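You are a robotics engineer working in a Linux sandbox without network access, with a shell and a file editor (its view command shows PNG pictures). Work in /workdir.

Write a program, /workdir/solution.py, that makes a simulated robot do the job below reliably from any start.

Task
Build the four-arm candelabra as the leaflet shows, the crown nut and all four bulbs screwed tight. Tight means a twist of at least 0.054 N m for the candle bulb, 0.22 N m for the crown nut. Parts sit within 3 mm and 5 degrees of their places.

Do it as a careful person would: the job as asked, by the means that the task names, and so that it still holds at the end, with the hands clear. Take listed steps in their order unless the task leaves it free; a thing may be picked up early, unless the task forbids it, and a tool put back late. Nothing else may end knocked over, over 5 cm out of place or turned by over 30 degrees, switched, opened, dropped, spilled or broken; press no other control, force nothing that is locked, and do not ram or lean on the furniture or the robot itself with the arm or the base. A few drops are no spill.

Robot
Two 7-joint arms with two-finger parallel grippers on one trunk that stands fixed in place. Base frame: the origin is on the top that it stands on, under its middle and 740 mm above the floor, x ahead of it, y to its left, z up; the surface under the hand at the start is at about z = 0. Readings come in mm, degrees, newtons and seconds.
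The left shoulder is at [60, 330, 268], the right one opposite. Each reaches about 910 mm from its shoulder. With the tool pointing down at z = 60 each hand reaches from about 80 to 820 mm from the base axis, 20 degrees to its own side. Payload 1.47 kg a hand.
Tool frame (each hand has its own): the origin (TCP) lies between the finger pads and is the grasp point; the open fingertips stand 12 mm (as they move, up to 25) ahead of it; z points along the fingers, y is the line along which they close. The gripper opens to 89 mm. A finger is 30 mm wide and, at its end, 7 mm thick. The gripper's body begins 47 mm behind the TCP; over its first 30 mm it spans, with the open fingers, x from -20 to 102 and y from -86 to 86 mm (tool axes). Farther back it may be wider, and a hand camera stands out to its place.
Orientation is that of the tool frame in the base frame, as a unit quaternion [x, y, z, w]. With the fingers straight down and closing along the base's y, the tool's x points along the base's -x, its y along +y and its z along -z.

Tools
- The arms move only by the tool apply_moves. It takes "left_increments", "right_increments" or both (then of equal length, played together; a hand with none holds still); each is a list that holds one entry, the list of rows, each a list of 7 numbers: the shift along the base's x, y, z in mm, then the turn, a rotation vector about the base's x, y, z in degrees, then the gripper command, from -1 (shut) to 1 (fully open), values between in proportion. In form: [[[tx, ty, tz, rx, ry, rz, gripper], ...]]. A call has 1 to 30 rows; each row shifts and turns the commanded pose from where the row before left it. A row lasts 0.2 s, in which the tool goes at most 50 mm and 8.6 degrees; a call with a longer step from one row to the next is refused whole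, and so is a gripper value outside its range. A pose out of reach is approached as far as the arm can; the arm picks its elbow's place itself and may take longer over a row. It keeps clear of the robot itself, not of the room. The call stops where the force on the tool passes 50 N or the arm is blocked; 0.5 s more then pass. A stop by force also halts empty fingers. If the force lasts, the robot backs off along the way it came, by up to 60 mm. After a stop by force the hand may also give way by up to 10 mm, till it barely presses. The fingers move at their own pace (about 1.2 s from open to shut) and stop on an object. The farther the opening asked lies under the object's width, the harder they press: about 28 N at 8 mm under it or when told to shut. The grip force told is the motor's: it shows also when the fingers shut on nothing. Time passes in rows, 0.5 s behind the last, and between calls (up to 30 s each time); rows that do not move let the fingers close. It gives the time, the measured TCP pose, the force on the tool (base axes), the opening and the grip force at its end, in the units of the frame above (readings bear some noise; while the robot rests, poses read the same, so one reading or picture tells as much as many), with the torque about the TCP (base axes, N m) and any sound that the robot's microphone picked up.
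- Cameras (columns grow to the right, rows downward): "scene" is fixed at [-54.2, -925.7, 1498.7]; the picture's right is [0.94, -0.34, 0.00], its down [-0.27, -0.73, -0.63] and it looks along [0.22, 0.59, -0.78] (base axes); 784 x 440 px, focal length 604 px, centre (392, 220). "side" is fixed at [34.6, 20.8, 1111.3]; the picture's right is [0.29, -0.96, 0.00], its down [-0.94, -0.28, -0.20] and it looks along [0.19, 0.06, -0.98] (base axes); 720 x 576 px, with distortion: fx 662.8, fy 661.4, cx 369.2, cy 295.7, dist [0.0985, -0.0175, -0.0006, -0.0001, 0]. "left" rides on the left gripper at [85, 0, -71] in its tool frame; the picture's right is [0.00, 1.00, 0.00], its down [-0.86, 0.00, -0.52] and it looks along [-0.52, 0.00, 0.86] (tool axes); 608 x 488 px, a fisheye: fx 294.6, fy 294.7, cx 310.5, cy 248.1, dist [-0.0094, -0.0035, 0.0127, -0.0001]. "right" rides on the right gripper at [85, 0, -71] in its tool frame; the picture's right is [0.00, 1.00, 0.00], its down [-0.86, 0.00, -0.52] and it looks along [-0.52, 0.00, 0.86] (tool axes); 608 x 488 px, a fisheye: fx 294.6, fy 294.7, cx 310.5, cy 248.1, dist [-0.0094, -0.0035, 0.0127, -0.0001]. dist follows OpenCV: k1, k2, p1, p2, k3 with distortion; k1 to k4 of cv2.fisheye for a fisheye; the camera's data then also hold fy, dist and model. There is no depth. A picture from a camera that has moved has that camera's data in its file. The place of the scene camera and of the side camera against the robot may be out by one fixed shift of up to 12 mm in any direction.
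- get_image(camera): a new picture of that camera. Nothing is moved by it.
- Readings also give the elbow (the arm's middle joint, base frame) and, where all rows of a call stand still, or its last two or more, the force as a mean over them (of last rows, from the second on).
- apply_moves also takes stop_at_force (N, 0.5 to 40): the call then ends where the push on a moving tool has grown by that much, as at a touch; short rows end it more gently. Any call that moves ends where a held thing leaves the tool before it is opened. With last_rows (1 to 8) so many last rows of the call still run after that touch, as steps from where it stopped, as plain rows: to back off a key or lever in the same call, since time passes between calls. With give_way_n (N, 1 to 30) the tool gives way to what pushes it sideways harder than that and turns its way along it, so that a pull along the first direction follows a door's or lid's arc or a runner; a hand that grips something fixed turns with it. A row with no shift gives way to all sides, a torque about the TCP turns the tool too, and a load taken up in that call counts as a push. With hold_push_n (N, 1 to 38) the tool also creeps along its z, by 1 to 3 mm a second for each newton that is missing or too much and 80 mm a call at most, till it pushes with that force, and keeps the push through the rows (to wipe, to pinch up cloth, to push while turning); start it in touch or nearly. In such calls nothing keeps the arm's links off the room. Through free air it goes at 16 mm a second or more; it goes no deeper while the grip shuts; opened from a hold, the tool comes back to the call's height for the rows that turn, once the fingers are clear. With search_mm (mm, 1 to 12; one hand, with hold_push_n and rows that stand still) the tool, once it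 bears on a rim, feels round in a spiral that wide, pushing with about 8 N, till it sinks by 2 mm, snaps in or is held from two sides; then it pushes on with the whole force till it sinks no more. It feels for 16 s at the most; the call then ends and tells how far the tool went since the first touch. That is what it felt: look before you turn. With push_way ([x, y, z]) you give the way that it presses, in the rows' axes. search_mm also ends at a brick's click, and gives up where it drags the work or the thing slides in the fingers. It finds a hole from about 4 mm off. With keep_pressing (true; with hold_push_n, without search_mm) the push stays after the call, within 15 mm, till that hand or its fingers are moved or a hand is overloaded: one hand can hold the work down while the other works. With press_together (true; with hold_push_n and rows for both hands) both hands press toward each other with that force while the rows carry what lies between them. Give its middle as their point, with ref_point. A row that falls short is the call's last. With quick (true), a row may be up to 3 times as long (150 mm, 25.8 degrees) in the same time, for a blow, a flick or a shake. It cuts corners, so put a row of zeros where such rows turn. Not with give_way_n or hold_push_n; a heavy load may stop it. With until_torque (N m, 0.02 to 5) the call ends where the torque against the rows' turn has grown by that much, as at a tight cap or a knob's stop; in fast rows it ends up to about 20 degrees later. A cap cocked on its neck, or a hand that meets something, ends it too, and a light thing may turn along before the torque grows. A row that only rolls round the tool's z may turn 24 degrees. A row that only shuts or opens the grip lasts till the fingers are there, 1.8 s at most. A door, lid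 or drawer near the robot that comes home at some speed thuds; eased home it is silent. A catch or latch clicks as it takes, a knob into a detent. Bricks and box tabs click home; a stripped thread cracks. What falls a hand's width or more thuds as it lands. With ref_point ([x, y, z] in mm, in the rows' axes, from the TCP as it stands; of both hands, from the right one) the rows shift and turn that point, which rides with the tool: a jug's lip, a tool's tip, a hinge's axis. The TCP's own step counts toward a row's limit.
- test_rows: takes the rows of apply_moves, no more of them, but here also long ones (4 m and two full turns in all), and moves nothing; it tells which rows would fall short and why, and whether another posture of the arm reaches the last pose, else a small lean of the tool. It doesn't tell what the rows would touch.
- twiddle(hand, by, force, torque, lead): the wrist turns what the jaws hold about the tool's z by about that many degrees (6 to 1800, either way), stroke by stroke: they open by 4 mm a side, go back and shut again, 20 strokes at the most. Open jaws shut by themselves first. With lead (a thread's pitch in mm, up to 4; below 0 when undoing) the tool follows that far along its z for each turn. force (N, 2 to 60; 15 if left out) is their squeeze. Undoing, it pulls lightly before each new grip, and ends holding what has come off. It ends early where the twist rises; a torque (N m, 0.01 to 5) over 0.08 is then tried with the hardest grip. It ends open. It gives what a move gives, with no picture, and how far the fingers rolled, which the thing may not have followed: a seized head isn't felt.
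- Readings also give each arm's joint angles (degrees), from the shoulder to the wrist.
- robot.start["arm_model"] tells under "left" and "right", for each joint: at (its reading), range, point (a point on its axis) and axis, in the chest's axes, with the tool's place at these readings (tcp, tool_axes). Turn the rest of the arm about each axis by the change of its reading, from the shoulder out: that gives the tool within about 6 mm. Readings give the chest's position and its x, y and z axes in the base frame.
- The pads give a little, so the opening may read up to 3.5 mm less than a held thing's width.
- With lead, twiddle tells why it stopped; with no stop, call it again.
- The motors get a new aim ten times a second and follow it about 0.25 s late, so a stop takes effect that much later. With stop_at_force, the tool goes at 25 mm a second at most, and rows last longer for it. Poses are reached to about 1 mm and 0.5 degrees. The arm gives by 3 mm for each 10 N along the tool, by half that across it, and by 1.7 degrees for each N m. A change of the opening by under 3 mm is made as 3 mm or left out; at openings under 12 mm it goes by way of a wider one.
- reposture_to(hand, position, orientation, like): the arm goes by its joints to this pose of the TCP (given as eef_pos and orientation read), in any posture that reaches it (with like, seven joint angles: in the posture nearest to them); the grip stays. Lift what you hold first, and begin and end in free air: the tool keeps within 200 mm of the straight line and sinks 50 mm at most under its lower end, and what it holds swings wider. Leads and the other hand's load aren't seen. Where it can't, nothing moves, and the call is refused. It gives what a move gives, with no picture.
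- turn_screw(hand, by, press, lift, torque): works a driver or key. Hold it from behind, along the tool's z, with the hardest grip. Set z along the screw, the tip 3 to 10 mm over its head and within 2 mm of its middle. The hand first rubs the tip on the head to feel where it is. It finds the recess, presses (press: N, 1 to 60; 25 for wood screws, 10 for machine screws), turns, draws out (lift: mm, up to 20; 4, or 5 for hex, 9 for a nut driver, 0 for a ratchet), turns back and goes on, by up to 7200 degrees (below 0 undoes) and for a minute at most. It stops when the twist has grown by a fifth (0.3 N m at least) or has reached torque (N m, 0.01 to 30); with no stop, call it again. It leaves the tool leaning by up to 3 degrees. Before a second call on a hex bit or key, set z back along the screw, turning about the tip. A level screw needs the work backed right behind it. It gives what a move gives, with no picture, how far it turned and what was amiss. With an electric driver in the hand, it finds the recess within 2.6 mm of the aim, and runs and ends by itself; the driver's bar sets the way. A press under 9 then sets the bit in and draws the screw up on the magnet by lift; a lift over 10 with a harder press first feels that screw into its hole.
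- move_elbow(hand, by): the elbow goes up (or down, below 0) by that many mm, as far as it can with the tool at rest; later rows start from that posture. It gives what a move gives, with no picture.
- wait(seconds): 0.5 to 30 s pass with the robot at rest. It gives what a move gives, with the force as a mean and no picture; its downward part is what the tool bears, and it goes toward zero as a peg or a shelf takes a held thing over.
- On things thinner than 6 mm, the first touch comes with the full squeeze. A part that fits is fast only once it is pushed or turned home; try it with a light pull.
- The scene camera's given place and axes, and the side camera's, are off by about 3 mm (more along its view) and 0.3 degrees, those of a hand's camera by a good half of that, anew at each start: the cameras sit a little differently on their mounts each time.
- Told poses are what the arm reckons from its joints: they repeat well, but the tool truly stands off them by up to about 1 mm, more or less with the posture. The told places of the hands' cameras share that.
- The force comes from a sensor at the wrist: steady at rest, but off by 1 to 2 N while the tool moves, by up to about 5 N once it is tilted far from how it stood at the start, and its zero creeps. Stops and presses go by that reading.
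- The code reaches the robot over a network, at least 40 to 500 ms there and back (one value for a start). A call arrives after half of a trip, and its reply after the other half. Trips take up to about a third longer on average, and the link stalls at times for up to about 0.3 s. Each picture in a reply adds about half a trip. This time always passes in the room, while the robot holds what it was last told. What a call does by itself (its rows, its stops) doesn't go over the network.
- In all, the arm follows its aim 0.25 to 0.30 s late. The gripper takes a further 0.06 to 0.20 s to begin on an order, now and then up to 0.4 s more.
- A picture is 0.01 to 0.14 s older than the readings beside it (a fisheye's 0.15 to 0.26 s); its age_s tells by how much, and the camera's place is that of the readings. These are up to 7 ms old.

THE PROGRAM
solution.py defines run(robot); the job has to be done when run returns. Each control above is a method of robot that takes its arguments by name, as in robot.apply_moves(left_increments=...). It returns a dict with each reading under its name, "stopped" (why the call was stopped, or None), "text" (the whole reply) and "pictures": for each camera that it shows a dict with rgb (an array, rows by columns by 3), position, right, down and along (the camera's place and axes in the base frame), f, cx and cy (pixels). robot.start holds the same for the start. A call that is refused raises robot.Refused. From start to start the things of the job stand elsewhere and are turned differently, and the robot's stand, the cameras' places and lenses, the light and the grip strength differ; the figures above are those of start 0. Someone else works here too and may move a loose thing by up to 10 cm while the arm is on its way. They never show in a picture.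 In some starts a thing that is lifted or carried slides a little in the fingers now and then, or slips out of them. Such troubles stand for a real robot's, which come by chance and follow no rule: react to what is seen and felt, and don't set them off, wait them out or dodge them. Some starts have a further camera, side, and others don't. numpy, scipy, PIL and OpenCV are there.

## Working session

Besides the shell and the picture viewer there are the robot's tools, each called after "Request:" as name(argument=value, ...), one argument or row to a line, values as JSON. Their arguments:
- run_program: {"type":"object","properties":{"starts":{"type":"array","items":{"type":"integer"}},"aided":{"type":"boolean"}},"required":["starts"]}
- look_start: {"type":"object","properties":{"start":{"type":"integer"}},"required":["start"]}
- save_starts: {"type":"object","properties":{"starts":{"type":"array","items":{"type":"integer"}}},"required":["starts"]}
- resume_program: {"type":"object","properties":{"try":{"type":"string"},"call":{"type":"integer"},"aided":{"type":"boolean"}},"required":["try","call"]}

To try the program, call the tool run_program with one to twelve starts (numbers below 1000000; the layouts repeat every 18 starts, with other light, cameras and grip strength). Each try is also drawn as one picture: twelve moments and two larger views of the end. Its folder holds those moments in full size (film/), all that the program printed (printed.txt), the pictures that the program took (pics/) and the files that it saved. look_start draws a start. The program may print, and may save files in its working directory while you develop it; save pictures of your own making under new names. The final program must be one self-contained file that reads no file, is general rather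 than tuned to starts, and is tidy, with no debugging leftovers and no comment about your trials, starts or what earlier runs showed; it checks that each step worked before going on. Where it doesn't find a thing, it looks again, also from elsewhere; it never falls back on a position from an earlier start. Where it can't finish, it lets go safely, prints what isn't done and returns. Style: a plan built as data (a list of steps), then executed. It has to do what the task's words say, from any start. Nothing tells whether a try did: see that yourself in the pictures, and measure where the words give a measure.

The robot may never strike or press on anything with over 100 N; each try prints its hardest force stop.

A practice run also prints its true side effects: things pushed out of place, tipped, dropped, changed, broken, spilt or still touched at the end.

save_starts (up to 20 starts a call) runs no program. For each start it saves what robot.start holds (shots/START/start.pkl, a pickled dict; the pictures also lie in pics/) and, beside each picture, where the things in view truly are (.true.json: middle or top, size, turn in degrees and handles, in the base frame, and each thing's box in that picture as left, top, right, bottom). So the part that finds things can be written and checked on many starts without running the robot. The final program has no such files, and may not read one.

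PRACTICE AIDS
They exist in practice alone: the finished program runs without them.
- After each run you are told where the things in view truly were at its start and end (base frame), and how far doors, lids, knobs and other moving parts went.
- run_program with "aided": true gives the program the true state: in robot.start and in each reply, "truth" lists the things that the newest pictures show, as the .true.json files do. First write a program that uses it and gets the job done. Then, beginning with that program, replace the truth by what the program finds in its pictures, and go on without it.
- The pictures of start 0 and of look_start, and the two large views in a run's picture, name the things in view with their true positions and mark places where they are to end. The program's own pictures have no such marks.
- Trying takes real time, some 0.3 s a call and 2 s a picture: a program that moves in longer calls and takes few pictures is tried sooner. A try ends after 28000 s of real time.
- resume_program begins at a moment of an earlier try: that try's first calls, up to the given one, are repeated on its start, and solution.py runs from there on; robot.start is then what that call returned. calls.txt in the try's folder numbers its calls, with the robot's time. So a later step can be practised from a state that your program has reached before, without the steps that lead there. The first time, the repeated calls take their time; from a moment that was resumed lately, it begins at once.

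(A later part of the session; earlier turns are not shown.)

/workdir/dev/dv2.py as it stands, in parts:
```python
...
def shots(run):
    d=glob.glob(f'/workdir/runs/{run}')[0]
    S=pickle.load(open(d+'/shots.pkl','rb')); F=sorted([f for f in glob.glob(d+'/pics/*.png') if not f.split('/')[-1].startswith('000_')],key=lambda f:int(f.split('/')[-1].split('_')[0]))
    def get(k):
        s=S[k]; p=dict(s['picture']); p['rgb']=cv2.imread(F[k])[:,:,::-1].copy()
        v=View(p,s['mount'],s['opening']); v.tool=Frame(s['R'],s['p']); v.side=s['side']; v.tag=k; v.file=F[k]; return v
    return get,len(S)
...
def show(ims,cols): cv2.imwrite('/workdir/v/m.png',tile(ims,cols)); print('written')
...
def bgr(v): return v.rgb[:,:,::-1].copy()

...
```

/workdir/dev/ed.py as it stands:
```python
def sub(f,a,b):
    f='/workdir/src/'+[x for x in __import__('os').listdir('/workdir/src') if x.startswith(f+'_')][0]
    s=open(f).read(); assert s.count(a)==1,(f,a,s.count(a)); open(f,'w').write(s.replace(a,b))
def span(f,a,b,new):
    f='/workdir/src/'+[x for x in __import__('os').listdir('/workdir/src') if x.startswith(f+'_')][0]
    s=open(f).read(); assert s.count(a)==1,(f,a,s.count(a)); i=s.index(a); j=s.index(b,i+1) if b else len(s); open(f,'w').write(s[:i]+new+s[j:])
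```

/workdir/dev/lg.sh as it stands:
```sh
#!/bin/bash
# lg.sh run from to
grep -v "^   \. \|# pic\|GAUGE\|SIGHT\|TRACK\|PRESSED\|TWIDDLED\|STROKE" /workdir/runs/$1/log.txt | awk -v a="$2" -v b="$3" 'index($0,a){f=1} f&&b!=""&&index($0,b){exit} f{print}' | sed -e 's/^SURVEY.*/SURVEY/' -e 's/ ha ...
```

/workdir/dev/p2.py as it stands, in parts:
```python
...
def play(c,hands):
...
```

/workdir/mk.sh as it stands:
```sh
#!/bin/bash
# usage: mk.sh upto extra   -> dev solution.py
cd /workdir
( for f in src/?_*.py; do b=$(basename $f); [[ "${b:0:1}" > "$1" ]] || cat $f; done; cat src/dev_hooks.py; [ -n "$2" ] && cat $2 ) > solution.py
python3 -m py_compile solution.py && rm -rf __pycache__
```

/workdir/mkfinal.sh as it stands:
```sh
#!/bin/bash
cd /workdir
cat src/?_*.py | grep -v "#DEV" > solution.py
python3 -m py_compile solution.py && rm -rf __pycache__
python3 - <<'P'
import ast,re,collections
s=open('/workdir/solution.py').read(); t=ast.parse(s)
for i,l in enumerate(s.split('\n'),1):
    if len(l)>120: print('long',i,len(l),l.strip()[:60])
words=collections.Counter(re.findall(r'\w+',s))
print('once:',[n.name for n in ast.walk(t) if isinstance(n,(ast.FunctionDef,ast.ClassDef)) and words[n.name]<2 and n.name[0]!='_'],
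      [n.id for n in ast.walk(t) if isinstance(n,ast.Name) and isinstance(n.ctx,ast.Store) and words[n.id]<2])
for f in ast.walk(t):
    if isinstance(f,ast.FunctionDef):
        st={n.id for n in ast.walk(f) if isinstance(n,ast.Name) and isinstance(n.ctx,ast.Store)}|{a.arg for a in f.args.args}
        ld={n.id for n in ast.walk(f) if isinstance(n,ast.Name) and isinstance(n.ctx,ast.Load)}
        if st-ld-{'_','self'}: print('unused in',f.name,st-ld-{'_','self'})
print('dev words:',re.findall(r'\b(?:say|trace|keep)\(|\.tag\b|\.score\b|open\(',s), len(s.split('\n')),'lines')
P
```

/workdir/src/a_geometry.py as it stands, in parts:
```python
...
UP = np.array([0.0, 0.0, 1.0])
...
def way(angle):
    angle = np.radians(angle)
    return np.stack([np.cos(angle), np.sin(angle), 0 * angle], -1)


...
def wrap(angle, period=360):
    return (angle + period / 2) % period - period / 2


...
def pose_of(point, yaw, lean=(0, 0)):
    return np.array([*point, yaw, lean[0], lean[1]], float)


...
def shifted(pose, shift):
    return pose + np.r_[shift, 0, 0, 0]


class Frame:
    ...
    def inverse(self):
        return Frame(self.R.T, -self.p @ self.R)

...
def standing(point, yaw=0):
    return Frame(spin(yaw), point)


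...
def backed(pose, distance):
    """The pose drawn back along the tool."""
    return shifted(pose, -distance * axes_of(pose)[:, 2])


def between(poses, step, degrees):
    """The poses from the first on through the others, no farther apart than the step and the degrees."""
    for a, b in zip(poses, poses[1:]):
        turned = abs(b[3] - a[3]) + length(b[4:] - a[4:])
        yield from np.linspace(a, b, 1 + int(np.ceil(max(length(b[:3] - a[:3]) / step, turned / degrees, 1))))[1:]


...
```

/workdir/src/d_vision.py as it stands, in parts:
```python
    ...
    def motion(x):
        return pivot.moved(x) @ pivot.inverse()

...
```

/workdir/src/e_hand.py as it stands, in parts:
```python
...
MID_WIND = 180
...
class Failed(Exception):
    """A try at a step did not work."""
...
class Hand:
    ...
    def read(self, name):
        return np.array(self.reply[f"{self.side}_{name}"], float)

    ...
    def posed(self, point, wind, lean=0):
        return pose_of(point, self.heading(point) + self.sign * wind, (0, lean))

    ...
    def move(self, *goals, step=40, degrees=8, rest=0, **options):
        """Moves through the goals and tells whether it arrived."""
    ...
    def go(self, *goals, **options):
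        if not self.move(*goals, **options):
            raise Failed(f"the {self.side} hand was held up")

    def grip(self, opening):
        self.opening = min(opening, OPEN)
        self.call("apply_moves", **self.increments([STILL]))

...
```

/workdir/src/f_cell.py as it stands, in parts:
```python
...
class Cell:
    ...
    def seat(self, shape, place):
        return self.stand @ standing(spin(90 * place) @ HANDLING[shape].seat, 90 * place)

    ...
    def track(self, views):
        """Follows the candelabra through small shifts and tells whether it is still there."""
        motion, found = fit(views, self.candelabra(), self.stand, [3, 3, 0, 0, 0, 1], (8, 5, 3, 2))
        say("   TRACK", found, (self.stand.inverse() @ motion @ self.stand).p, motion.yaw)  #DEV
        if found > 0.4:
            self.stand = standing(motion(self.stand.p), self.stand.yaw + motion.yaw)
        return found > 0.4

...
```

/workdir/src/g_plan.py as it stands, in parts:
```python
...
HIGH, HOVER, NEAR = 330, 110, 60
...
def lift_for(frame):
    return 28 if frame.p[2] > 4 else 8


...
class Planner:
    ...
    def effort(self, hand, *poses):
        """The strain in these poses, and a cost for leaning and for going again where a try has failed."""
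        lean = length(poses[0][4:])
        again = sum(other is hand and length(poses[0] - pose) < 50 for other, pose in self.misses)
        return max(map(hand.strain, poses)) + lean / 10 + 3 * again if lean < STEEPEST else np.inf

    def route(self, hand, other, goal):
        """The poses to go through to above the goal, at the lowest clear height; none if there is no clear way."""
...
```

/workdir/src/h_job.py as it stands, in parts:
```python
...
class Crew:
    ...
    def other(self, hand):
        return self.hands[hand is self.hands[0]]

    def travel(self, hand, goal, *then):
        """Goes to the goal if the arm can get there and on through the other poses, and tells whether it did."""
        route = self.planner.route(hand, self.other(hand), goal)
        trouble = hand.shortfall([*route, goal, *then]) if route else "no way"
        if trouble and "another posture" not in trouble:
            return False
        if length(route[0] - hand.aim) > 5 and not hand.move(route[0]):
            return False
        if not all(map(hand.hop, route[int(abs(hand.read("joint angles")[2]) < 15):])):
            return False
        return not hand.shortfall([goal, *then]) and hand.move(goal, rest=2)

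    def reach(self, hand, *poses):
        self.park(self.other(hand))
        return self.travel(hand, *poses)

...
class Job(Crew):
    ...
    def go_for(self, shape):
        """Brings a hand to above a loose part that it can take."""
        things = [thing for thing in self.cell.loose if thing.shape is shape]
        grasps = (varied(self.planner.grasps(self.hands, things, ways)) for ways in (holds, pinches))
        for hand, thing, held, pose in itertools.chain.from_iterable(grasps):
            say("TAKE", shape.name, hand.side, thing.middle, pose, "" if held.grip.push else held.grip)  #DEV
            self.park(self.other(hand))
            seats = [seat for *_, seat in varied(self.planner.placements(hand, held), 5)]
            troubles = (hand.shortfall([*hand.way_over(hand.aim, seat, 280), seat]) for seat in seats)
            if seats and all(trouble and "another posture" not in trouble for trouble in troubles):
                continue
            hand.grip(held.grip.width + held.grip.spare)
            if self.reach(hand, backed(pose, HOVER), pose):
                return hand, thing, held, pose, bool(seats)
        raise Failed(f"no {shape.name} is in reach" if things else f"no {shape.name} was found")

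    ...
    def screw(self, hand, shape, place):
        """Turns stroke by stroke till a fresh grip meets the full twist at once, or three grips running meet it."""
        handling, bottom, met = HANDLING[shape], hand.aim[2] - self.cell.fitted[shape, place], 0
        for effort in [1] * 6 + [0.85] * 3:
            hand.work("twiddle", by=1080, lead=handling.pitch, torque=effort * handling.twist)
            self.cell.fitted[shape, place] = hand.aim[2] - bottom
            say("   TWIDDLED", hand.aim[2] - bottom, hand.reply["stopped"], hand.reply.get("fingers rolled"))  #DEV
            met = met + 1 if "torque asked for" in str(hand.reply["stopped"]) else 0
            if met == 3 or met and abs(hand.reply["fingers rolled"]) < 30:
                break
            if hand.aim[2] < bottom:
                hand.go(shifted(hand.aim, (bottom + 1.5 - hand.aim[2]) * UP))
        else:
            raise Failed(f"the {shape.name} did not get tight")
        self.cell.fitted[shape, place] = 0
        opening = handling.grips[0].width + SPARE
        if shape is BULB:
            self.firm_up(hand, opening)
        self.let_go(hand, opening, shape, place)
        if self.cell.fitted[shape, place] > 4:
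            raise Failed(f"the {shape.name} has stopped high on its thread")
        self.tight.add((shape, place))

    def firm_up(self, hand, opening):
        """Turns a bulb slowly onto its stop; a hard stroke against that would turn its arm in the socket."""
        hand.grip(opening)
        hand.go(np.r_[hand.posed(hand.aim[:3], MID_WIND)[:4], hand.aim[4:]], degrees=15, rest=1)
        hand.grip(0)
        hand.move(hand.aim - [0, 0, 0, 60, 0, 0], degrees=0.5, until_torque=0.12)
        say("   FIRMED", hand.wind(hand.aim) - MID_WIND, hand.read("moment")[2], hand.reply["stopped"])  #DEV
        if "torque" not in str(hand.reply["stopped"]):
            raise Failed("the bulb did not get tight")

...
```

```bash
cd /workdir/dev; python3 - <<'E'
from ed import *
sub('h','''        route = self.planner.route(hand, self.other(hand), goal)
''','''        route, then = self.planner.route(hand, self.other(hand), goal), list(between([goal, *then], 25, 90))
''')
sub('h','''            if self.reach(hand, backed(pose, HOVER), pose):
                return hand, thing, held, pose, bool(seats)''','''            lifted = shifted(pose, lift_for(thing.frame) * UP)
            if self.reach(hand, backed(pose, HOVER), pose, lifted, backed(lifted, HOVER)):
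                return hand, thing, held, pose, bool(seats)''')
sub('g','3 * again','5 * again')
sub('h','self.firm_up(hand, opening)','self.firm_up(hand, opening, self.cell.seat(shape, place))')
span('h','    def firm_up(','    # steps','''    def firm_up(self, hand, opening, seat):
        """Turns a bulb slowly onto its stop and brings it back over its place, as screwing turns its arm a little."""
        middle = hand.posed(seat.p, MID_WIND)[3]
        yaw, centre = middle + wrap(seat.yaw - middle, 180), seat(0.7 * way(90))[:2]
        hand.grip(opening)
        hand.go(np.r_[hand.aim[:3], yaw, hand.aim[4:]], degrees=15)
        hand.go(pose_of([*centre, hand.aim[2]], yaw), rest=1)
        hand.grip(0)
        hand.move(hand.aim - [0, 0, 0, 60, 0, 0], degrees=0.5, until_torque=0.12)
        say("   FIRMED", wrap(hand.aim[3] - yaw), seat.inverse()(hand.aim[:3]), hand.read("moment")[2], hand.reply["stopped"])  #DEV
        if "torque" not in str(hand.reply["stopped"]):
            raise Failed("the bulb did not get tight")
        hand.move(np.r_[centre, hand.aim[2:]], rest=1)

''')
sub('f','''            self.stand = standing(motion(self.stand.p), self.stand.yaw + motion.yaw)
''','''            turned = motion.yaw * (0.3 if abs(motion.yaw) < 1.5 else 1)
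            self.stand = standing(motion(self.stand.p), self.stand.yaw + turned)
''')
sub('f','''        """Follows the candelabra through small shifts and tells whether it is still there."""''','''        """Follows the candelabra and tells whether it is still there; a slight turn is mostly its arms' play."""''')
E
cd ..; ./mkfinal.sh; grep -h "TRACK" runs/032_start3604/log.txt | cut -c1-80; grep -n "start.*end\|truly" -r runs/033_start3615/printed.txt | head
```

```text
once: ['run'] []
dev words: [] 1775 lines
   TRACK 0.78 [0.3 0.  0. ] 0.13
   TRACK 0.78 [-0.3 -0.3  0. ] 0.04
   TRACK 0.7 [-0.1  0.1  0. ] -0.08
   TRACK 0.7 [ 0.4 -0.2  0. ] 0.01
   TRACK 0.75 [-1.2  0.2  0. ] 0.06
   TRACK 0.74 [ 1. -0.  0.] -0.36
   TRACK 0.63 [ 0.4 -0.9  0. ] 0.28
   TRACK 0.66 [-0.6  0.9  0. ] -0.05
   TRACK 0.7 [ 0.2 -0.3  0. ] -0.03
   TRACK 0.8 [-1.  -0.5  0. ] -0.33
   TRACK 0.77 [ 0.8 -0.2  0. ] -0.46
   TRACK 0.78 [-0.4  0.3  0. ] 0.75
   TRACK 0.7 [-0.3 -0.   0. ] -0.09
   TRACK 0.78 [-0.4 -0.1  0. ] 0.12
   TRACK 0.72 [0.1 0.  0. ] -0.49
   TRACK 0.67 [ 0.6 -0.9  0. ] 0.29
   TRACK 0.8 [0.1 0.5 0. ] 0.03
```

```bash
cd /workdir; (echo "SEED=0; WANT={'arm':.7,'nut':.5,'cup':1.5,'sleeve':1,'bulb':1.5}"; cat dev/hook_drop2.py) > /tmp/x8.py; ./mk.sh z /tmp/x8.py
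```

```text
(no output)
```

Request:
run_program(
  starts=[9010,9011,9016,9019,9021,9023,9025,9031],
)

```text
start 9010: the program ran to its end; ended at 2788 s after 1765 calls; force stops 0; side effects: none; picture: runs/038_start9010/film.png
truly, at the start (base frame, mm): candelabra stand middle [376.0, 67.0, 55.0], turned -43.0 degrees; candelabra arm middle [372.0, 528.0, 54.0], turned -179.0 degrees; enamel drip cup middle [122.0, 478.0, 7.0], turned -64.0 degrees; candle sleeve middle [312.0, -88.0, 19.0], turned -112.0 degrees; candelabra arm middle [373.0, 468.0, 54.0], turned -179.0 degrees; enamel drip cup middle [162.0, 339.0, 7.0], turned -79.0 degrees; candle sleeve middle [239.0, -96.0, 19.0], turned -64.0 degrees; candelabra arm middle [373.0, 408.0, 54.0], turned -179.0 degrees; enamel drip cup middle [248.0, 394.0, 7.0], turned -80.0 degrees; candle sleeve middle [307.0, -207.0, 19.0], turned -116.0 degrees; candelabra arm middle [374.0, 348.0, 54.0], turned -179.0 degrees; enamel drip cup middle [176.0, 210.0, 7.0], turned -105.0 degrees; candle sleeve middle [339.0, -308.0, 19.0], turned -88.0 degrees; candle bulb middle [450.0, -103.0, 51.0], turned 82.0 degrees; candle bulb middle [441.0, -162.0, 51.0], turned 82.0 degrees; candle bulb middle [433.0, -222.0, 51.0], turned 82.0 degrees
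truly, at the end (base frame, mm): candelabra stand middle [376.0, 67.0, 55.0], turned -43.0 degrees; candelabra arm middle [329.0, 17.0, 104.0], turned -134.0 degrees; enamel drip cup middle [450.0, 147.0, 111.0], turned 75.0 degrees; candle sleeve middle [456.0, -7.0, 127.0], turned -127.0 degrees; candelabra arm middle [426.0, 20.0, 104.0], turned -43.0 degrees; enamel drip cup middle [301.0, -12.0, 111.0], turned 88.0 degrees; candle sleeve middle [450.0, 147.0, 127.0], turned -42.0 degrees; candelabra arm middle [423.0, 117.0, 104.0], turned 47.0 degrees; enamel drip cup middle [296.0, 141.0, 111.0], turned 172.0 degrees; candle sleeve middle [296.0, 141.0, 127.0], turned 97.0 degrees; candelabra arm middle [326.0, 114.0, 104.0], turned 137.0 degrees; enamel drip cup middle [456.0, -8.0, 111.0], turned 137.0 degrees; candle sleeve middle [301.0, -12.0, 127.0], turned 153.0 degrees; candle bulb middle [296.0, 141.0, 173.0], turned 8.0 degrees; candle bulb middle [301.0, -12.0, 172.0], turned 158.0 degrees; candle bulb middle [450.0, 147.0, 172.0], turned -121.0 degrees
{'set in arm 3': 7, 'set on drip cup 3': 5, 'set on sleeve 4': 2, 'set in bulb 4': 1}
set in arm 3: the arm slipped out of the fingers
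set in arm 4: the arm had to be laid down for a better hold
set in arm 4: the arm had to be laid down for a better hold
set on drip cup 3: the drip cup slipped out of the fingers
set on sleeve 4: the sleeve slipped out of the fingers
set in bulb 4: the bulb slipped out of the fingers
set in bulb 4: the bulb had to be laid down for a better hold
The candelabra is built.

start 9011: the program ran to its end; ended at 3691 s after 2496 calls; force stops 0; side effects: none; picture: runs/038_start9011/film.png
truly, at the start (base frame, mm): candelabra stand middle [358.0, 116.0, 55.0], turned -23.0 degrees; candelabra arm middle [418.0, 529.0, 54.0], turned 170.0 degrees; enamel drip cup middle [126.0, 446.0, 7.0], turned -109.0 degrees; candle sleeve middle [233.0, -62.0, 19.0], turned -60.0 degrees; candelabra arm middle [407.0, 470.0, 54.0], turned 170.0 degrees; enamel drip cup middle [232.0, 441.0, 7.0], turned -106.0 degrees; candle sleeve middle [362.0, -88.0, 19.0], turned -117.0 degrees; candelabra arm middle [396.0, 411.0, 54.0], turned 170.0 degrees; enamel drip cup middle [152.0, 227.0, 7.0], turned -58.0 degrees; candle sleeve middle [311.0, -195.0, 19.0], turned -112.0 degrees; candelabra arm middle [385.0, 352.0, 54.0], turned 170.0 degrees; enamel drip cup middle [265.0, 297.0, 7.0], turned -66.0 degrees; candle sleeve middle [294.0, -251.0, 19.0], turned -69.0 degrees; candle bulb middle [452.0, -105.0, 51.0], turned 92.0 degrees; candle bulb middle [454.0, -165.0, 51.0], turned 92.0 degrees; candle bulb middle [456.0, -225.0, 51.0], turned 92.0 degrees
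truly, at the end (base frame, mm): candelabra stand middle [357.0, 117.0, 55.0], turned -22.0 degrees; candelabra arm middle [293.0, 142.0, 104.0], turned 158.0 degrees; enamel drip cup middle [256.0, 157.0, 111.0], turned 86.0 degrees; candle sleeve middle [256.0, 157.0, 127.0], turned -22.0 degrees; candelabra arm middle [332.0, 53.0, 104.0], turned -112.0 degrees; enamel drip cup middle [459.0, 77.0, 111.0], turned -17.0 degrees; candle sleeve middle [459.0, 77.0, 127.0], turned 102.0 degrees; candelabra arm middle [383.0, 181.0, 104.0], turned 67.0 degrees; enamel drip cup middle [399.0, 218.0, 111.0], turned 104.0 degrees; candle sleeve middle [399.0, 218.0, 127.0], turned 16.0 degrees; candelabra arm middle [421.0, 92.0, 104.0], turned -22.0 degrees; enamel drip cup middle [317.0, 16.0, 111.0], turned -42.0 degrees; candle sleeve middle [317.0, 16.0, 127.0], turned 0.0 degrees; candle bulb middle [399.0, 218.0, 172.0], turned 39.0 degrees; candle bulb middle [458.0, 77.0, 172.0], turned -36.0 degrees; candle bulb middle [255.0, 157.0, 172.0], turned -79.0 degrees
{'set in arm 1': 2, 'set on drip cup 2': 5, 'set on drip cup 3': 3, 'set on sleeve 4': 2, 'set in bulb 1': 1}
set in arm 1: the arm slipped out of the fingers
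set in arm 4: the arm had to be laid down for a better hold
set in arm 4: the arm slipped out of the fingers
set in arm 4: the arm slipped out of the fingers
set on the crown nut: the crown nut slipped out of the fingers
set on drip cup 2: the drip cup slipped out of the fingers
set on drip cup 3: the drip cup slipped out of the fingers
set on drip cup 4: the drip cup is not where it was
set on sleeve 4: the sleeve slipped out of the fingers
set on sleeve 4: the sleeve had to be laid down for a better hold
set in bulb 1: the bulb slipped out of the fingers
set in bulb 4: the bulb did not stay on its seat
The candelabra is built.

start 9016: the program ran to its end; ended at 6315 s after 4333 calls; force stops 0; side effects: none; picture: runs/038_start9016/film.png
truly, at the start (base frame, mm): candelabra stand middle [290.0, 8.0, 55.0], turned -23.0 degrees; candelabra arm middle [323.0, 452.0, 54.0], turned -170.0 degrees; enamel drip cup middle [116.0, 450.0, 7.0], turned -70.0 degrees; candle sleeve middle [225.0, -174.0, 19.0], turned -85.0 degrees; candelabra arm middle [333.0, 393.0, 54.0], turned -170.0 degrees; enamel drip cup middle [200.0, 380.0, 7.0], turned -89.0 degrees; candle sleeve middle [274.0, -143.0, 19.0], turned -61.0 degrees; candelabra arm middle [343.0, 334.0, 54.0], turned -170.0 degrees; enamel drip cup middle [119.0, 179.0, 7.0], turned -70.0 degrees; candle sleeve middle [225.0, -279.0, 19.0], turned -72.0 degrees; candelabra arm middle [354.0, 275.0, 54.0], turned -170.0 degrees; enamel drip cup middle [197.0, 260.0, 7.0], turned -100.0 degrees; candle sleeve middle [223.0, -230.0, 19.0], turned -87.0 degrees; candle bulb middle [370.0, -185.0, 51.0], turned 85.0 degrees; candle bulb middle [364.0, -245.0, 51.0], turned 85.0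 degrees; candle bulb middle [359.0, -305.0, 51.0], turned 85.0 degrees
truly, at the end (base frame, mm): candelabra stand middle [290.0, 8.0, 55.0], turned -23.0 degrees; candelabra arm middle [353.0, -19.0, 104.0], turned -23.0 degrees; enamel drip cup middle [189.0, 49.0, 111.0], turned -134.0 degrees; candle sleeve middle [189.0, 49.0, 127.0], turned 58.0 degrees; candelabra arm middle [227.0, 34.0, 104.0], turned 157.0 degrees; enamel drip cup middle [333.0, 108.0, 111.0], turned 143.0 degrees; candle sleeve middle [390.0, -34.0, 127.0], turned 36.0 degrees; candelabra arm middle [264.0, -56.0, 104.0], turned -113.0 degrees; enamel drip cup middle [432.0, -48.0, 7.0], turned -78.0 degrees; candle sleeve middle [252.0, -486.0, 19.0], turned -115.0 degrees; candelabra arm middle [316.0, 71.0, 104.0], turned 67.0 degrees; enamel drip cup middle [391.0, -35.0, 111.0], turned 101.0 degrees; candle sleeve middle [332.0, 109.0, 127.0], turned 54.0 degrees; candle bulb middle [18.0, -87.0, 17.0], turned -180.0 degrees; candle bulb middle [391.0, -35.0, 172.0], turned -43.0 degrees; candle bulb middle [189.0, 50.0, 172.0], turned 47.0 degrees
{'set on drip cup 4': 4, 'set on drip cup 1': 6, 'set on sleeve 4': 2, 'set in bulb 1': 3}
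set on drip cup 1: the drip cup slipped out of the fingers
set on drip cup 4: no drip cup is in reach
set on drip cup 4: no drip cup is in reach
set on drip cup 4: no drip cup is in reach
set on drip cup 4: no drip cup is in reach
set on drip cup 4: no drip cup is in reach
set on drip cup 4: no drip cup is in reach
set on sleeve 2: the place for the sleeve was not seen
set on sleeve 4: the sleeve slipped out of the fingers
set on sleeve 4: the sleeve had to be laid down for a better hold
set on sleeve 4: the sleeve has moved between the fingers
set on sleeve 4: the place for the sleeve was not seen
set on sleeve 4: the place for the sleeve was not seen
set on sleeve 4: the place for the sleeve was not seen
set in bulb 1: the bulb slipped out of the fingers
set in bulb 1: the place for the bulb was not seen
set in bulb 4: no bulb was found
set in bulb 4: no bulb was found
set in bulb 4: no bulb was found
set in bulb 4: no bulb was found
set in bulb 4: no bulb was found
set in bulb 4: no bulb is in reach
The candelabra is built.

start 9019: the program ran to its end; ended at 4905 s after 3886 calls; force stops 0; side effects: none; picture: runs/038_start9019/film.png
truly, at the start (base frame, mm): candelabra stand middle [334.0, -14.0, 55.0], turned -31.0 degrees; candelabra arm middle [417.0, 390.0, 54.0], turned 163.0 degrees; enamel drip cup middle [150.0, 274.0, 7.0], turned -103.0 degrees; candle sleeve middle [281.0, -159.0, 19.0], turned -70.0 degrees; candelabra arm middle [399.0, 333.0, 54.0], turned 163.0 degrees; enamel drip cup middle [248.0, 369.0, 7.0], turned -80.0 degrees; candle sleeve middle [200.0, -222.0, 19.0], turned -103.0 degrees; candelabra arm middle [382.0, 275.0, 54.0], turned 163.0 degrees; enamel drip cup middle [164.0, 140.0, 7.0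], turned -113.0 degrees; candle sleeve middle [242.0, -283.0, 19.0], turned -82.0 degrees; candelabra arm middle [365.0, 218.0, 54.0], turned 163.0 degrees; enamel drip cup middle [239.0, 184.0, 7.0], turned -84.0 degrees; candle sleeve middle [344.0, -341.0, 19.0], turned -72.0 degrees; candle bulb middle [441.0, -206.0, 51.0], turned 80.0 degrees; candle bulb middle [431.0, -265.0, 51.0], turned 80.0 degrees; candle bulb middle [420.0, -325.0, 51.0], turned 80.0 degrees
truly, at the end (base frame, mm): candelabra stand middle [334.0, -14.0, 55.0], turned -31.0 degrees; candelabra arm middle [393.0, -50.0, 103.0], turned -31.0 degrees; enamel drip cup middle [240.0, 43.0, 109.0], turned 147.0 degrees; candle sleeve middle [428.0, -71.0, 125.0], turned -45.0 degrees; candelabra arm middle [298.0, -73.0, 103.0], turned -121.0 degrees; enamel drip cup middle [277.0, -108.0, 109.0], turned -7.0 degrees; candle sleeve middle [240.0, 43.0, 125.0], turned -74.0 degrees; candelabra arm middle [370.0, 45.0, 103.0], turned 59.0 degrees; enamel drip cup middle [391.0, 80.0, 109.0], turned 50.0 degrees; candle sleeve middle [277.0, -108.0, 125.0], turned -90.0 degrees; candelabra arm middle [274.0, 22.0, 103.0], turned 149.0 degrees; enamel drip cup middle [428.0, -71.0, 109.0], turned -175.0 degrees; candle sleeve middle [391.0, 81.0, 125.0], turned 1.0 degrees; candle bulb middle [391.0, 82.0, 170.0], turned 83.0 degrees; candle bulb middle [276.0, -109.0, 170.0], turned 5.0 degrees; candle bulb middle [238.0, 44.0, 170.0], turned 3.0 degrees
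{'set in arm 4': 2, 'set on the crown nut': 1, 'set on drip cup 4': 5, 'set on drip cup 2': 5, 'set on sleeve 4': 6, 'set in bulb 1': 2}
set in arm 4: the arm slipped out of the fingers
set in arm 4: the arm had to be laid down for a better hold
set on the crown nut: no crown nut was found
set on the crown nut: no crown nut was found
set on the crown nut: no crown nut was found
set on the crown nut: no crown nut was found
set on the crown nut: no crown nut was found
set on the crown nut: no crown nut was found
set on drip cup 2: the drip cup slipped out of the fingers
set on drip cup 4: the drip cup slipped out of the fingers
set on sleeve 4: the sleeve slipped out of the fingers
set in bulb 1: the bulb slipped out of the fingers
set in bulb 4: the bulb had to be laid down for a better hold
set in bulb 4: the bulb did not stay on its seat
The candelabra is built.

start 9021: the program ran to its end; ended at 4049 s after 2148 calls; force stops 0; side effects: none; picture: runs/038_start9021/film.png
truly, at the start (base frame, mm): candelabra stand middle [297.0, 37.0, 55.0], turned -38.0 degrees; candelabra arm middle [358.0, 375.0, 54.0], turned -179.0 degrees; enamel drip cup middle [112.0, 423.0, 7.0], turned -65.0 degrees; candle sleeve middle [261.0, -159.0, 19.0], turned -68.0 degrees; candelabra arm middle [359.0, 316.0, 54.0], turned -179.0 degrees; enamel drip cup middle [209.0, 393.0, 7.0], turned -119.0 degrees; candle sleeve middle [235.0, -245.0, 19.0], turned -112.0 degrees; candelabra arm middle [361.0, 256.0, 54.0], turned -179.0 degrees; enamel drip cup middle [98.0, 177.0, 7.0], turned -94.0 degrees; candle sleeve middle [171.0, -285.0, 19.0], turned -92.0 degrees; candelabra arm middle [362.0, 196.0, 54.0], turned -179.0 degrees; enamel drip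 cup middle [239.0, 196.0, 7.0], turned -71.0 degrees; candle sleeve middle [255.0, -362.0, 19.0], turned -72.0 degrees; candle bulb middle [415.0, -141.0, 51.0], turned 67.0 degrees; candle bulb middle [392.0, -196.0, 51.0], turned 67.0 degrees; candle bulb middle [369.0, -251.0, 51.0], turned 67.0 degrees
truly, at the end (base frame, mm): candelabra stand middle [296.0, 38.0, 55.0], turned -37.0 degrees; candelabra arm middle [255.0, -17.0, 104.0], turned -127.0 degrees; enamel drip cup middle [231.0, -49.0, 111.0], turned -57.0 degrees; candle sleeve middle [363.0, 125.0, 127.0], turned 46.0 degrees; candelabra arm middle [242.0, 79.0, 104.0], turned 143.0 degrees; enamel drip cup middle [209.0, 104.0, 111.0], turned 69.0 degrees; candle sleeve middle [209.0, 104.0, 127.0], turned -79.0 degrees; candelabra arm middle [351.0, -4.0, 104.0], turned -38.0 degrees; enamel drip cup middle [383.0, -29.0, 111.0], turned 159.0 degrees; candle sleeve middle [231.0, -49.0, 127.0], turned -69.0 degrees; candelabra arm middle [338.0, 92.0, 104.0], turned 52.0 degrees; enamel drip cup middle [363.0, 125.0, 111.0], turned 7.0 degrees; candle sleeve middle [383.0, -29.0, 127.0], turned 10.0 degrees; candle bulb middle [363.0, 125.0, 173.0], turned -60.0 degrees; candle bulb middle [231.0, -16.0, 18.0], turned -49.0 degrees; candle bulb middle [230.0, -49.0, 172.0], turned 1.0 degrees
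{'set in arm 2': 2, 'set on drip cup 2': 7, 'set on sleeve 3': 6, 'set in bulb 4': 4, 'set in bulb 2': 1}
set in arm 2: the arm slipped out of the fingers
set in arm 4: the arm had to be laid down for a better hold
set on drip cup 2: the drip cup slipped out of the fingers
set on sleeve 3: the sleeve slipped out of the fingers
set on sleeve 4: no sleeve is in reach
set on sleeve 4: the sleeve had to be laid down for a better hold
set in bulb 2: the bulb slipped out of the fingers
set in bulb 4: the bulb slipped out of the fingers
set in bulb 4: no bulb is in reach
set in bulb 4: no bulb is in reach
set in bulb 4: no bulb is in reach
set in bulb 4: no bulb is in reach
set in bulb 4: no bulb is in reach
The candelabra is built.

start 9023: the program ran to its end; ended at 2287 s after 1483 calls; force stops 0; side effects: none; picture: runs/038_start9023/film.png
truly, at the start (base frame, mm): candelabra stand middle [309.0, 9.0, 55.0], turned -30.0 degrees; candelabra arm middle [398.0, 414.0, 54.0], turned -175.0 degrees; enamel drip cup middle [177.0, 432.0, 7.0], turned -86.0 degrees; candle sleeve middle [323.0, -220.0, 19.0], turned -94.0 degrees; candelabra arm middle [404.0, 354.0, 54.0], turned -175.0 degrees; enamel drip cup middle [175.0, 278.0, 7.0], turned -80.0 degrees; candle sleeve middle [274.0, -275.0, 19.0], turned -73.0 degrees; candelabra arm middle [409.0, 295.0, 54.0], turned -175.0 degrees; enamel drip cup middle [323.0, 154.0, 7.0], turned -106.0 degrees; candle sleeve middle [236.0, -335.0, 19.0], turned -86.0 degrees; candelabra arm middle [415.0, 235.0, 54.0], turned -175.0 degrees; enamel drip cup middle [164.0, 130.0, 7.0], turned -102.0 degrees; candle sleeve middle [230.0, -406.0, 19.0], turned -53.0 degrees; candle bulb middle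 [465.0, -158.0, 51.0], turned 70.0 degrees; candle bulb middle [444.0, -214.0, 51.0], turned 70.0 degrees; candle bulb middle [423.0, -271.0, 51.0], turned 70.0 degrees
truly, at the end (base frame, mm): candelabra stand middle [309.0, 8.0, 55.0], turned -30.0 degrees; candelabra arm middle [249.0, 42.0, 104.0], turned 150.0 degrees; enamel drip cup middle [214.0, 62.0, 111.0], turned -142.0 degrees; candle sleeve middle [404.0, -46.0, 127.0], turned 165.0 degrees; candelabra arm middle [369.0, -26.0, 104.0], turned -30.0 degrees; enamel drip cup middle [255.0, -86.0, 111.0], turned -48.0 degrees; candle sleeve middle [214.0, 62.0, 127.0], turned 32.0 degrees; candelabra arm middle [343.0, 68.0, 104.0], turned 60.0 degrees; enamel drip cup middle [404.0, -46.0, 111.0], turned -165.0 degrees; candle sleeve middle [255.0, -87.0, 127.0], turned -26.0 degrees; candelabra arm middle [275.0, -51.0, 104.0], turned -120.0 degrees; enamel drip cup middle [364.0, 103.0, 111.0], turned -116.0 degrees; candle sleeve middle [363.0, 102.0, 127.0], turned 47.0 degrees; candle bulb middle [364.0, 103.0, 172.0], turned 10.0 degrees; candle bulb middle [214.0, 62.0, 172.0], turned -33.0 degrees; candle bulb middle [255.0, -86.0, 172.0], turned 27.0 degrees
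{'set on drip cup 4': 5, 'set on sleeve 1': 1, 'set in bulb 2': 1}
set in arm 3: the arm has moved between the fingers
set on drip cup 2: the fingers did not close on the part
set on drip cup 4: the drip cup slipped out of the fingers
set on sleeve 1: the sleeve slipped out of the fingers
set in bulb 2: the bulb slipped out of the fingers
The candelabra is built.

start 9025: the program ran to its end; ended at 7672 s after 5653 calls; force stops 0; side effects: none; picture: runs/038_start9025/film.png
truly, at the start (base frame, mm): candelabra stand middle [325.0, 3.0, 55.0], turned -52.0 degrees; candelabra arm middle [394.0, 360.0, 54.0], turned 178.0 degrees; enamel drip cup middle [368.0, 451.0, 7.0], turned -122.0 degrees; candle sleeve middle [453.0, -134.0, 19.0], turned -101.0 degrees; candelabra arm middle [392.0, 300.0, 54.0], turned 178.0 degrees; enamel drip cup middle [254.0, 374.0, 7.0], turned -82.0 degrees; candle sleeve middle [324.0, -170.0, 19.0], turned -79.0 degrees; candelabra arm middle [390.0, 240.0, 54.0], turned 178.0 degrees; enamel drip cup middle [151.0, 195.0, 7.0], turned -107.0 degrees; candle sleeve middle [211.0, -283.0, 19.0], turned -75.0 degrees; candelabra arm middle [388.0, 180.0, 54.0], turned 178.0 degrees; enamel drip cup middle [162.0, 87.0, 7.0], turned -68.0 degrees; candle sleeve middle [346.0, -313.0, 19.0], turned -65.0 degrees; candle bulb middle [417.0, -207.0, 51.0], turned 103.0 degrees; candle bulb middle [431.0, -265.0, 51.0], turned 103.0 degrees; candle bulb middle [445.0, -324.0, 51.0], turned 103.0 degrees
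truly, at the end (base frame, mm): candelabra stand middle [325.0, 3.0, 55.0], turned -52.0 degrees; candelabra arm middle [271.0, -40.0, 104.0], turned -141.0 degrees; enamel drip cup middle [257.0, 88.0, 111.0], turned -23.0 degrees; candle sleeve middle [392.0, -83.0, 127.0], turned 85.0 degrees; candelabra arm middle [368.0, -51.0, 104.0], turned -52.0 degrees; enamel drip cup middle [240.0, -66.0, 111.0], turned -88.0 degrees; candle sleeve middle [257.0, 88.0, 127.0], turned 109.0 degrees; candelabra arm middle [379.0, 45.0, 104.0], turned 38.0 degrees; enamel drip cup middle [392.0, -83.0, 111.0], turned 148.0 degrees; candle sleeve middle [411.0, 71.0, 127.0], turned -51.0 degrees; candelabra arm middle [282.0, 56.0, 104.0], turned 128.0 degrees; enamel drip cup middle [411.0, 71.0, 111.0], turned -135.0 degrees; candle sleeve middle [491.0, -142.0, 13.0], turned -179.0 degrees; candle bulb middle [393.0, -83.0, 173.0], turned -96.0 degrees; candle bulb middle [53.0, 174.0, 17.0], turned -105.0 degrees; candle bulb middle [240.0, -65.0, 172.0], turned 13.0 degrees
{'set in arm 1': 6, 'set on the crown nut': 7, 'set on drip cup 1': 7, 'set on sleeve 3': 3, 'set in bulb 4': 5, 'set in bulb 3': 1}
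set in arm 1: the arm slipped out of the fingers
set in arm 4: the arm slipped out of the fingers
set in arm 4: the fingers met something on their way in
set in arm 4: the arm had to be laid down for a better hold
set on the crown nut: the crown nut has moved between the fingers
set on the crown nut: the crown nut slipped out of the fingers
set on drip cup 1: the drip cup slipped out of the fingers
set on sleeve 3: the sleeve slipped out of the fingers
set on sleeve 4: no sleeve was found
set on sleeve 4: no sleeve was found
set on sleeve 4: no sleeve was found
set on sleeve 4: no sleeve was found
set on sleeve 4: no sleeve was found
set on sleeve 4: no sleeve was found
set in bulb 1: the fingers met something on their way in
set in bulb 1: the fingers met something on their way in
set in bulb 3: the bulb slipped out of the fingers
set in bulb 4: the bulb slipped out of the fingers
set in bulb 4: the bulb did not stay on its seat
set in bulb 4: no bulb was found
set in bulb 4: no bulb was found
set in bulb 4: no bulb was found
set in bulb 4: no bulb was found
The candelabra is built.

start 9031: the program ran to its end; ended at 2474 s after 1618 calls; force stops 0; side effects: none; picture: runs/038_start9031/film.png
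truly, at the start (base frame, mm): candelabra stand middle [255.0, 23.0, 55.0], turned -34.0 degrees; candelabra arm middle [326.0, 395.0, 54.0], turned -179.0 degrees; enamel drip cup middle [199.0, 462.0, 7.0], turned -94.0 degrees; candle sleeve middle [179.0, -146.0, 19.0], turned -63.0 degrees; candelabra arm middle [327.0, 335.0, 54.0], turned -179.0 degrees; enamel drip cup middle [175.0, 383.0, 7.0], turned -121.0 degrees; candle sleeve middle [265.0, -173.0, 19.0], turned -80.0 degrees; candelabra arm middle [328.0, 275.0, 54.0], turned -179.0 degrees; enamel drip cup middle [113.0, 209.0, 7.0], turned -78.0 degrees; candle sleeve middle [291.0, -275.0, 19.0], turned -110.0 degrees; candelabra arm middle [328.0, 215.0, 54.0], turned -179.0 degrees; enamel drip cup middle [188.0, 193.0, 7.0], turned -82.0 degrees; candle sleeve middle [192.0, -340.0, 19.0], turned -86.0 degrees; candle bulb middle [387.0, -151.0, 51.0], turned 95.0 degrees; candle bulb middle [393.0, -211.0, 51.0], turned 95.0 degrees; candle bulb middle [398.0, -271.0, 51.0], turned 95.0 degrees
truly, at the end (base frame, mm): candelabra stand middle [255.0, 23.0, 55.0], turned -35.0 degrees; candelabra arm middle [312.0, -16.0, 104.0], turned -35.0 degrees; enamel drip cup middle [165.0, 85.0, 111.0], turned -174.0 degrees; candle sleeve middle [345.0, -39.0, 127.0], turned -67.0 degrees; candelabra arm middle [199.0, 62.0, 104.0], turned 145.0 degrees; enamel drip cup middle [193.0, -67.0, 111.0], turned 173.0 degrees; candle sleeve middle [193.0, -67.0, 127.0], turned -131.0 degrees; candelabra arm middle [216.0, -34.0, 104.0], turned -125.0 degrees; enamel drip cup middle [345.0, -39.0, 111.0], turned -127.0 degrees; candle sleeve middle [317.0, 113.0, 127.0], turned -7.0 degrees; candelabra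 arm middle [294.0, 79.0, 104.0], turned 55.0 degrees; enamel drip cup middle [317.0, 113.0, 111.0], turned -99.0 degrees; candle sleeve middle [165.0, 85.0, 127.0], turned -62.0 degrees; candle bulb middle [317.0, 113.0, 173.0], turned -15.0 degrees; candle bulb middle [193.0, -67.0, 172.0], turned -30.0 degrees; candle bulb middle [345.0, -39.0, 173.0], turned 0.0 degrees
{'set in arm 4': 3, 'set on drip cup 1': 2, 'set on sleeve 3': 7, 'set in bulb 4': 5}
set in arm 4: the arm slipped out of the fingers
set on drip cup 1: the fingers did not close on the part
set on sleeve 3: the sleeve slipped out of the fingers
set in bulb 4: the bulb slipped out of the fingers
set in bulb 4: the bulb had to be laid down for a better hold
set in bulb 4: the bulb had to be laid down for a better hold
The candelabra is built.
```

```bash
cd /workdir; ./mkfinal.sh; dev/lg.sh 038_start9019 "STEP find" "STEP set on drip cup 1" 200 | head -150; grep -h "SURVEY" runs/038_start9019/log.txt | head -2 | cut -c1-1400
```

```text
once: ['run'] []
dev words: [] 1775 lines
STEP find the stand and the parts 0
CALIBRATED right 5 0.76 [-1.3  1.  -1.2 -0.2 -0.1  0.2] [335.1 -13.4  -0.5] -31.21
CALIBRATED left 5 0.74 [ 0.3  0.  -2.2 -0.1 -0.2 -0.1] [334.1 -13.9  -1. ] -31.14
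   STAYED crown nut 0.3 0.92 [-0.9 -0.3 -3.5]
   TRACES crown nut [1 0]
SURVEY
   STAYED crown nut 0.18 0.83 [-0.3 -0.2 -2.5]
   TRACES crown nut []
SURVEY
   STAYED crown nut 0.25 0.85 [-0.8 -2.8 -3.1]
   TRACES crown nut []
SURVEY
STEP see that the stand has room 0
STEP set in arm 1 0
TAKE arm left [366.2 217.2  55.2] [403.7 206.   61.7 163.3   0.1   1.8] 
   MEASURE 0.67 [411.9 203.6  36. ] [ -3.1   0.8 163.3]
   MEASURE 0.66 [411.7 203.8  36. ] [ -3.2   0.8 163.4]
SET arm 2 [310.3   0.5 110.2 148.7   0.4   0.7]
   TOUCH [ 0.9 -1.  20.5]
   SEARCHED [-0.8  0.3  0. ]
   STAYED arm 0.59 0.66 [ 0.5  0.2 -1.4]
STEP set in arm 2 0
TAKE arm left [383.1 274.7  54.9] [420.5 263.3  61.7 163.1  -0.2   2.2] 
   MEASURE 0.61 [428.6 261.   36. ] [ -3.3   1.2 163.3]
   MEASURE 0.75 [428.7 261.   36. ] [ -3.3   1.  163.3]
SET arm 1 [348.7  10.4 110.   58.9  -0.8  -0.1]
   TOUCH [ 0.6  0.2 18.7]
   STAYED arm 0.58 0.69 [ 1.   0.4 -1.6]
STEP set in arm 3 0
TAKE arm left [400.2 332.2  54.8] [437.6 320.9  61.6 163.2  -0.6   2.3] 
   MEASURE 0.62 [446.2 318.6  36. ] [ -3.2   0.3 163.2]
   MEASURE 0.69 [445.9 318.4  36. ] [ -3.2   1.1 163.3]
SET arm 3 [319.6 -37.5 110.1 239.    0.8  -0.1]
   TOUCH [-0.4 -0.8 16.9]
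   STAYED arm 0.63 0.67 [ 1.  -0.4 -1.9]
STEP set in arm 4 0
TAKE arm left [417.3 389.8  54.8] [454.8 378.5  61.6 163.3  -0.6   2.3] 
   MEASURE 0.59 [462.5 376.   36. ] [ -3.4   0.7 163.2]
   MEASURE 0.66 [462.1 376.   36. ] [ -3.3   0.8 163.3]
SET arm 0 [358.7 -28.7 110.1 -31.   -0.6   0.4]
DROPPED arm [486.6 274.2 173.4]
FAILED set in arm 4 the arm slipped out of the fingers
   STAYED arm 0.11 0.17 [1.8 0.5 0.3]
   TRACES arm [134   0]
   LOCATE arm 0.74 [451.9 299.3  31.6] 90.87 0.46
   STAYED crown nut 0.35 0.84 [-1.6  0.9 -4.7]
   TRACES crown nut []
SURVEY
   STAYED crown nut 0.38 0.96 [-1.4 -0.1 -6.6]
   TRACES crown nut [1 0]
SURVEY
   STAYED crown nut 0.39 0.89 [-1.2  0.8 -4.9]
   TRACES crown nut []
SURVEY
STEP set in arm 4 1
TAKE arm left [452.9 299.3  31.1] [446.7 334.5  73.7 185.2   0.    0. ] ([89.8, -3.6, 18.1]), (27.930642237923223), floor=0, yaws=(0,), push=0, spare=10)
   MEASURE 0.84 [476.4 259.    9.3] [-45.9 -83.   51.9]
   MEASURE 0.82 [476.4 258.9   9.4] [-45.9 -82.9  52.2]
FAILED set in arm 4 the arm had to be laid down for a better hold
   STAYED arm 0.07 0.16 [1.2 0.9 0.5]
   TRACES arm [133   0]
   LOCATE arm 0.76 [280.1 502.4  11.4] 92.81 0.87
   STAYED crown nut 0.33 0.91 [-1.1 -0.1 -7. ]
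   TRACES crown nut []
SURVEY
   STAYED crown nut 0.35 0.83 [-1.5  0.5 -4.6]
   TRACES crown nut []
SURVEY
   STAYED crown nut 0.39 0.96 [-1.3 -0.4 -6.8]
   TRACES crown nut [1 1 0]
SURVEY
STEP set in arm 4 2
TAKE arm left [280.4 503.1  10.5] [316.4 540.7  30.2  92.1  -5.6  56.7] 
   MEASURE 0.67 [233.9 478.3   7.1] [-90.9  -7.3  -0.2]
   MEASURE 0.68 [233.5 478.6   6.7] [-90.1  -7.6  -0. ]
SET arm 0 [419.5 -84.6 139.   59.    0.1 -34.9]
   TOUCH [ 0.4  0.2 -0.8]
   STAYED arm 0.63 0.74 [ 0.7  0.1 -1.5]
STEP set on the crown nut 0
FAILED set on the crown nut no crown nut was found
   STAYED crown nut 0.41 0.9 [-1.1  0.6 -4.9]
   TRACES crown nut [1 0]
SURVEY
   STAYED crown nut 0.41 0.91 [ 0.  -0.2 -5.8]
   TRACES crown nut []
SURVEY
   STAYED crown nut 0.32 0.84 [ 0.4  0.7 -5.2]
   TRACES crown nut []
SURVEY
STEP set on the crown nut 1
FAILED set on the crown nut no crown nut was found
   STAYED crown nut 0.39 0.95 [-0.2 -0.2 -5.4]
   TRACES crown nut [2 1 0]
SURVEY
   STAYED crown nut 0.41 0.9 [-1.2  0.8 -5.1]
   TRACES crown nut []
SURVEY
   STAYED crown nut 0.4 0.91 [-0.1 -0.4 -6.1]
   TRACES crown nut []
SURVEY
STEP set on the crown nut 2
FAILED set on the crown nut no crown nut was found
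   STAYED crown nut 0.36 0.84 [ 0.4  0.9 -5.1]
   TRACES crown nut [1 0]
SURVEY
   STAYED crown nut 0.41 0.95 [-0.2 -0.  -5.7]
   TRACES crown nut [2 1 0]
SURVEY
   STAYED crown nut 0.41 0.9 [-1.2  1.  -5.5]
   TRACES crown nut []
SURVEY
STEP set on the crown nut 3
FAILED set on the crown nut no crown nut was found
   STAYED crown nut 0.38 0.92 [-0.5 -0.2 -6.6]
   TRACES crown nut [1 0]
SURVEY
   STAYED crown nut 0.34 0.84 [ 0.4  0.4 -5.4]
   TRACES crown nut []
SURVEY
   STAYED crown nut 0.42 0.95 [-0.4  0.  -6.2]
   TRACES crown nut [1 1 0]
SURVEY
STEP set on the crown nut 4
FAILED set on the crown nut no crown nut was found
   STAYED crown nut 0.4 0.9 [-0.8  0.6 -5.2]
   TRACES crown nut []
SURVEY
   STAYED crown nut 0.39 0.91 [-0.2 -0.2 -5.9]
   TRACES crown nut []
SURVEY
   STAYED crown nut 0.35 0.84 [ 0.1  0.5 -5.5]
   TRACES crown nut []
SURVEY
STEP set on the crown nut 5
FAILED set on the crown nut no crown nut was found
GAVE UP set on the crown nut
STEP screw the crown nut tight 0
SURVEY [('leaflet', array([600. ,   0. , 134.7]), 0), ('arm rack', array([395., 304.,  23.]), -15), ('bulb rack', array([ 423., -298.,   14.]), 171), ('stand', array([334.1, -13.9,  54. ]), -31), ('arm', array([365.9, 217.4,  55.2]), 163), ('arm', array([383.3, 274.9,  55. ]), 163), ('arm', array([417.6, 389.7,  54.8]), 163), ('arm', array([400.5, 332.4,  55. ]), 163), ('drip cup', array([150.8, 274.3,   7. ]), 0), ('drip cup', array([240.3, 183.8,   7. ]), 0), ('drip cup', array([249.4, 368.9,   7. ]), 0), ('drip cup', array([165.3, 139.5,   7. ]), 0), ('sleeve', array([ 344.7, -341.6,   19.1]), 0), ('sleeve', array([ 242.6, -282.6,   19.1]), -1), ('sleeve', array([ 200.5, -221.7,   19.1]), 0), ('sleeve', array([ 281.8, -158.7,   19.1]), 0), ('bulb', array([ 431.8, -265.9,   51. ]), 0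), ('bulb', array([ 442.5, -206.7,   51. ]), 0), ('bulb', array([ 421.1, -325.2,   51. ]), 0), ('bulb', array([ 410.2, -384.2,   51. ]), 0)]
SURVEY [('leaflet', array([600. ,   0. , 134.7]), 0), ('arm rack', array([395., 304.,  23.]), -15), ('bulb rack', array([ 423., -298.,   14.]), -12), ('stand', array([335.1, -12.9,  55. ]), -31), ('arm', array([366.4, 218.4,  55.5]), 163), ('arm', array([383.5, 276. ,  55.3]), 163), ('arm', array([417.7, 390.3,  54.7]), 163), ('arm', array([400.7, 333.4,  55.2]), 163), ('drip cup', array([151.2, 275.4,   7. ]), 0), ('drip cup', array([240.5, 184.9,   7. ]), 0), ('drip cup', array([249.4, 369.9,   7. ]), 0), ('drip cup', array([165.5, 140.7,   7. ]), 0), ('sleeve', array([ 345.2, -340.9,   19.1]), 0), ('sleeve', array([ 243.1, -282. ,   19.1]), -1), ('sleeve', array([ 200.9, -220.9,   19.1]), 0), ('sleeve', array([ 281.9, -157.8,   19.1]), 0), ('bulb', array([ 432.2, -264.9,   51. ]), 0), ('bulb', array([ 443., -206.,   51.]), 0), ('bulb', array([ 421.7, -324.2,   51. ]), 0), ('bulb', array([ 410.7, -383.4,   51. ]), 0)]
```

```bash
cd /workdir/dev; ls ../runs/038_start9019/pics | head -30; cat > x4.py <<'E'
from dv2 import *
get,n=shots('038_start9019')
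ims=[cv2.resize(cv2.imread(f),None,fx=1.0,fy=1.0) for f in glob.glob('/workdir/runs/038_start9019/pics/000_scene.png')]
ims+= [bgr(get(k)) for k in (2,3,4,5,9,10,11)]
show([cv2.resize(i,(520,416)) for i in ims],3)
E
python3 x4.py; grep -h SURVEY ../runs/03[23]_start{3601,3607}/log.txt | grep -o "('crown nut[^)]*)" | head
```

```text
000_left.json
000_left.png
000_right.json
000_right.png
000_scene.json
000_scene.png
000_side.json
000_side.png
026_left.json
026_left.png
034_left.json
034_left.png
041_left.json
041_left.png
049_left.json
049_left.png
057_left.json
057_left.png
065_left.json
065_left.png
084_right.json
084_right.png
092_right.json
092_right.png
099_right.json
099_right.png
1004_right.json
1004_right.png
1010_right.json
1010_right.png
written
('crown nut', array([ 111., -101.,   23.])
('crown nut', array([ 228.3, -157.1,   23. ])
```

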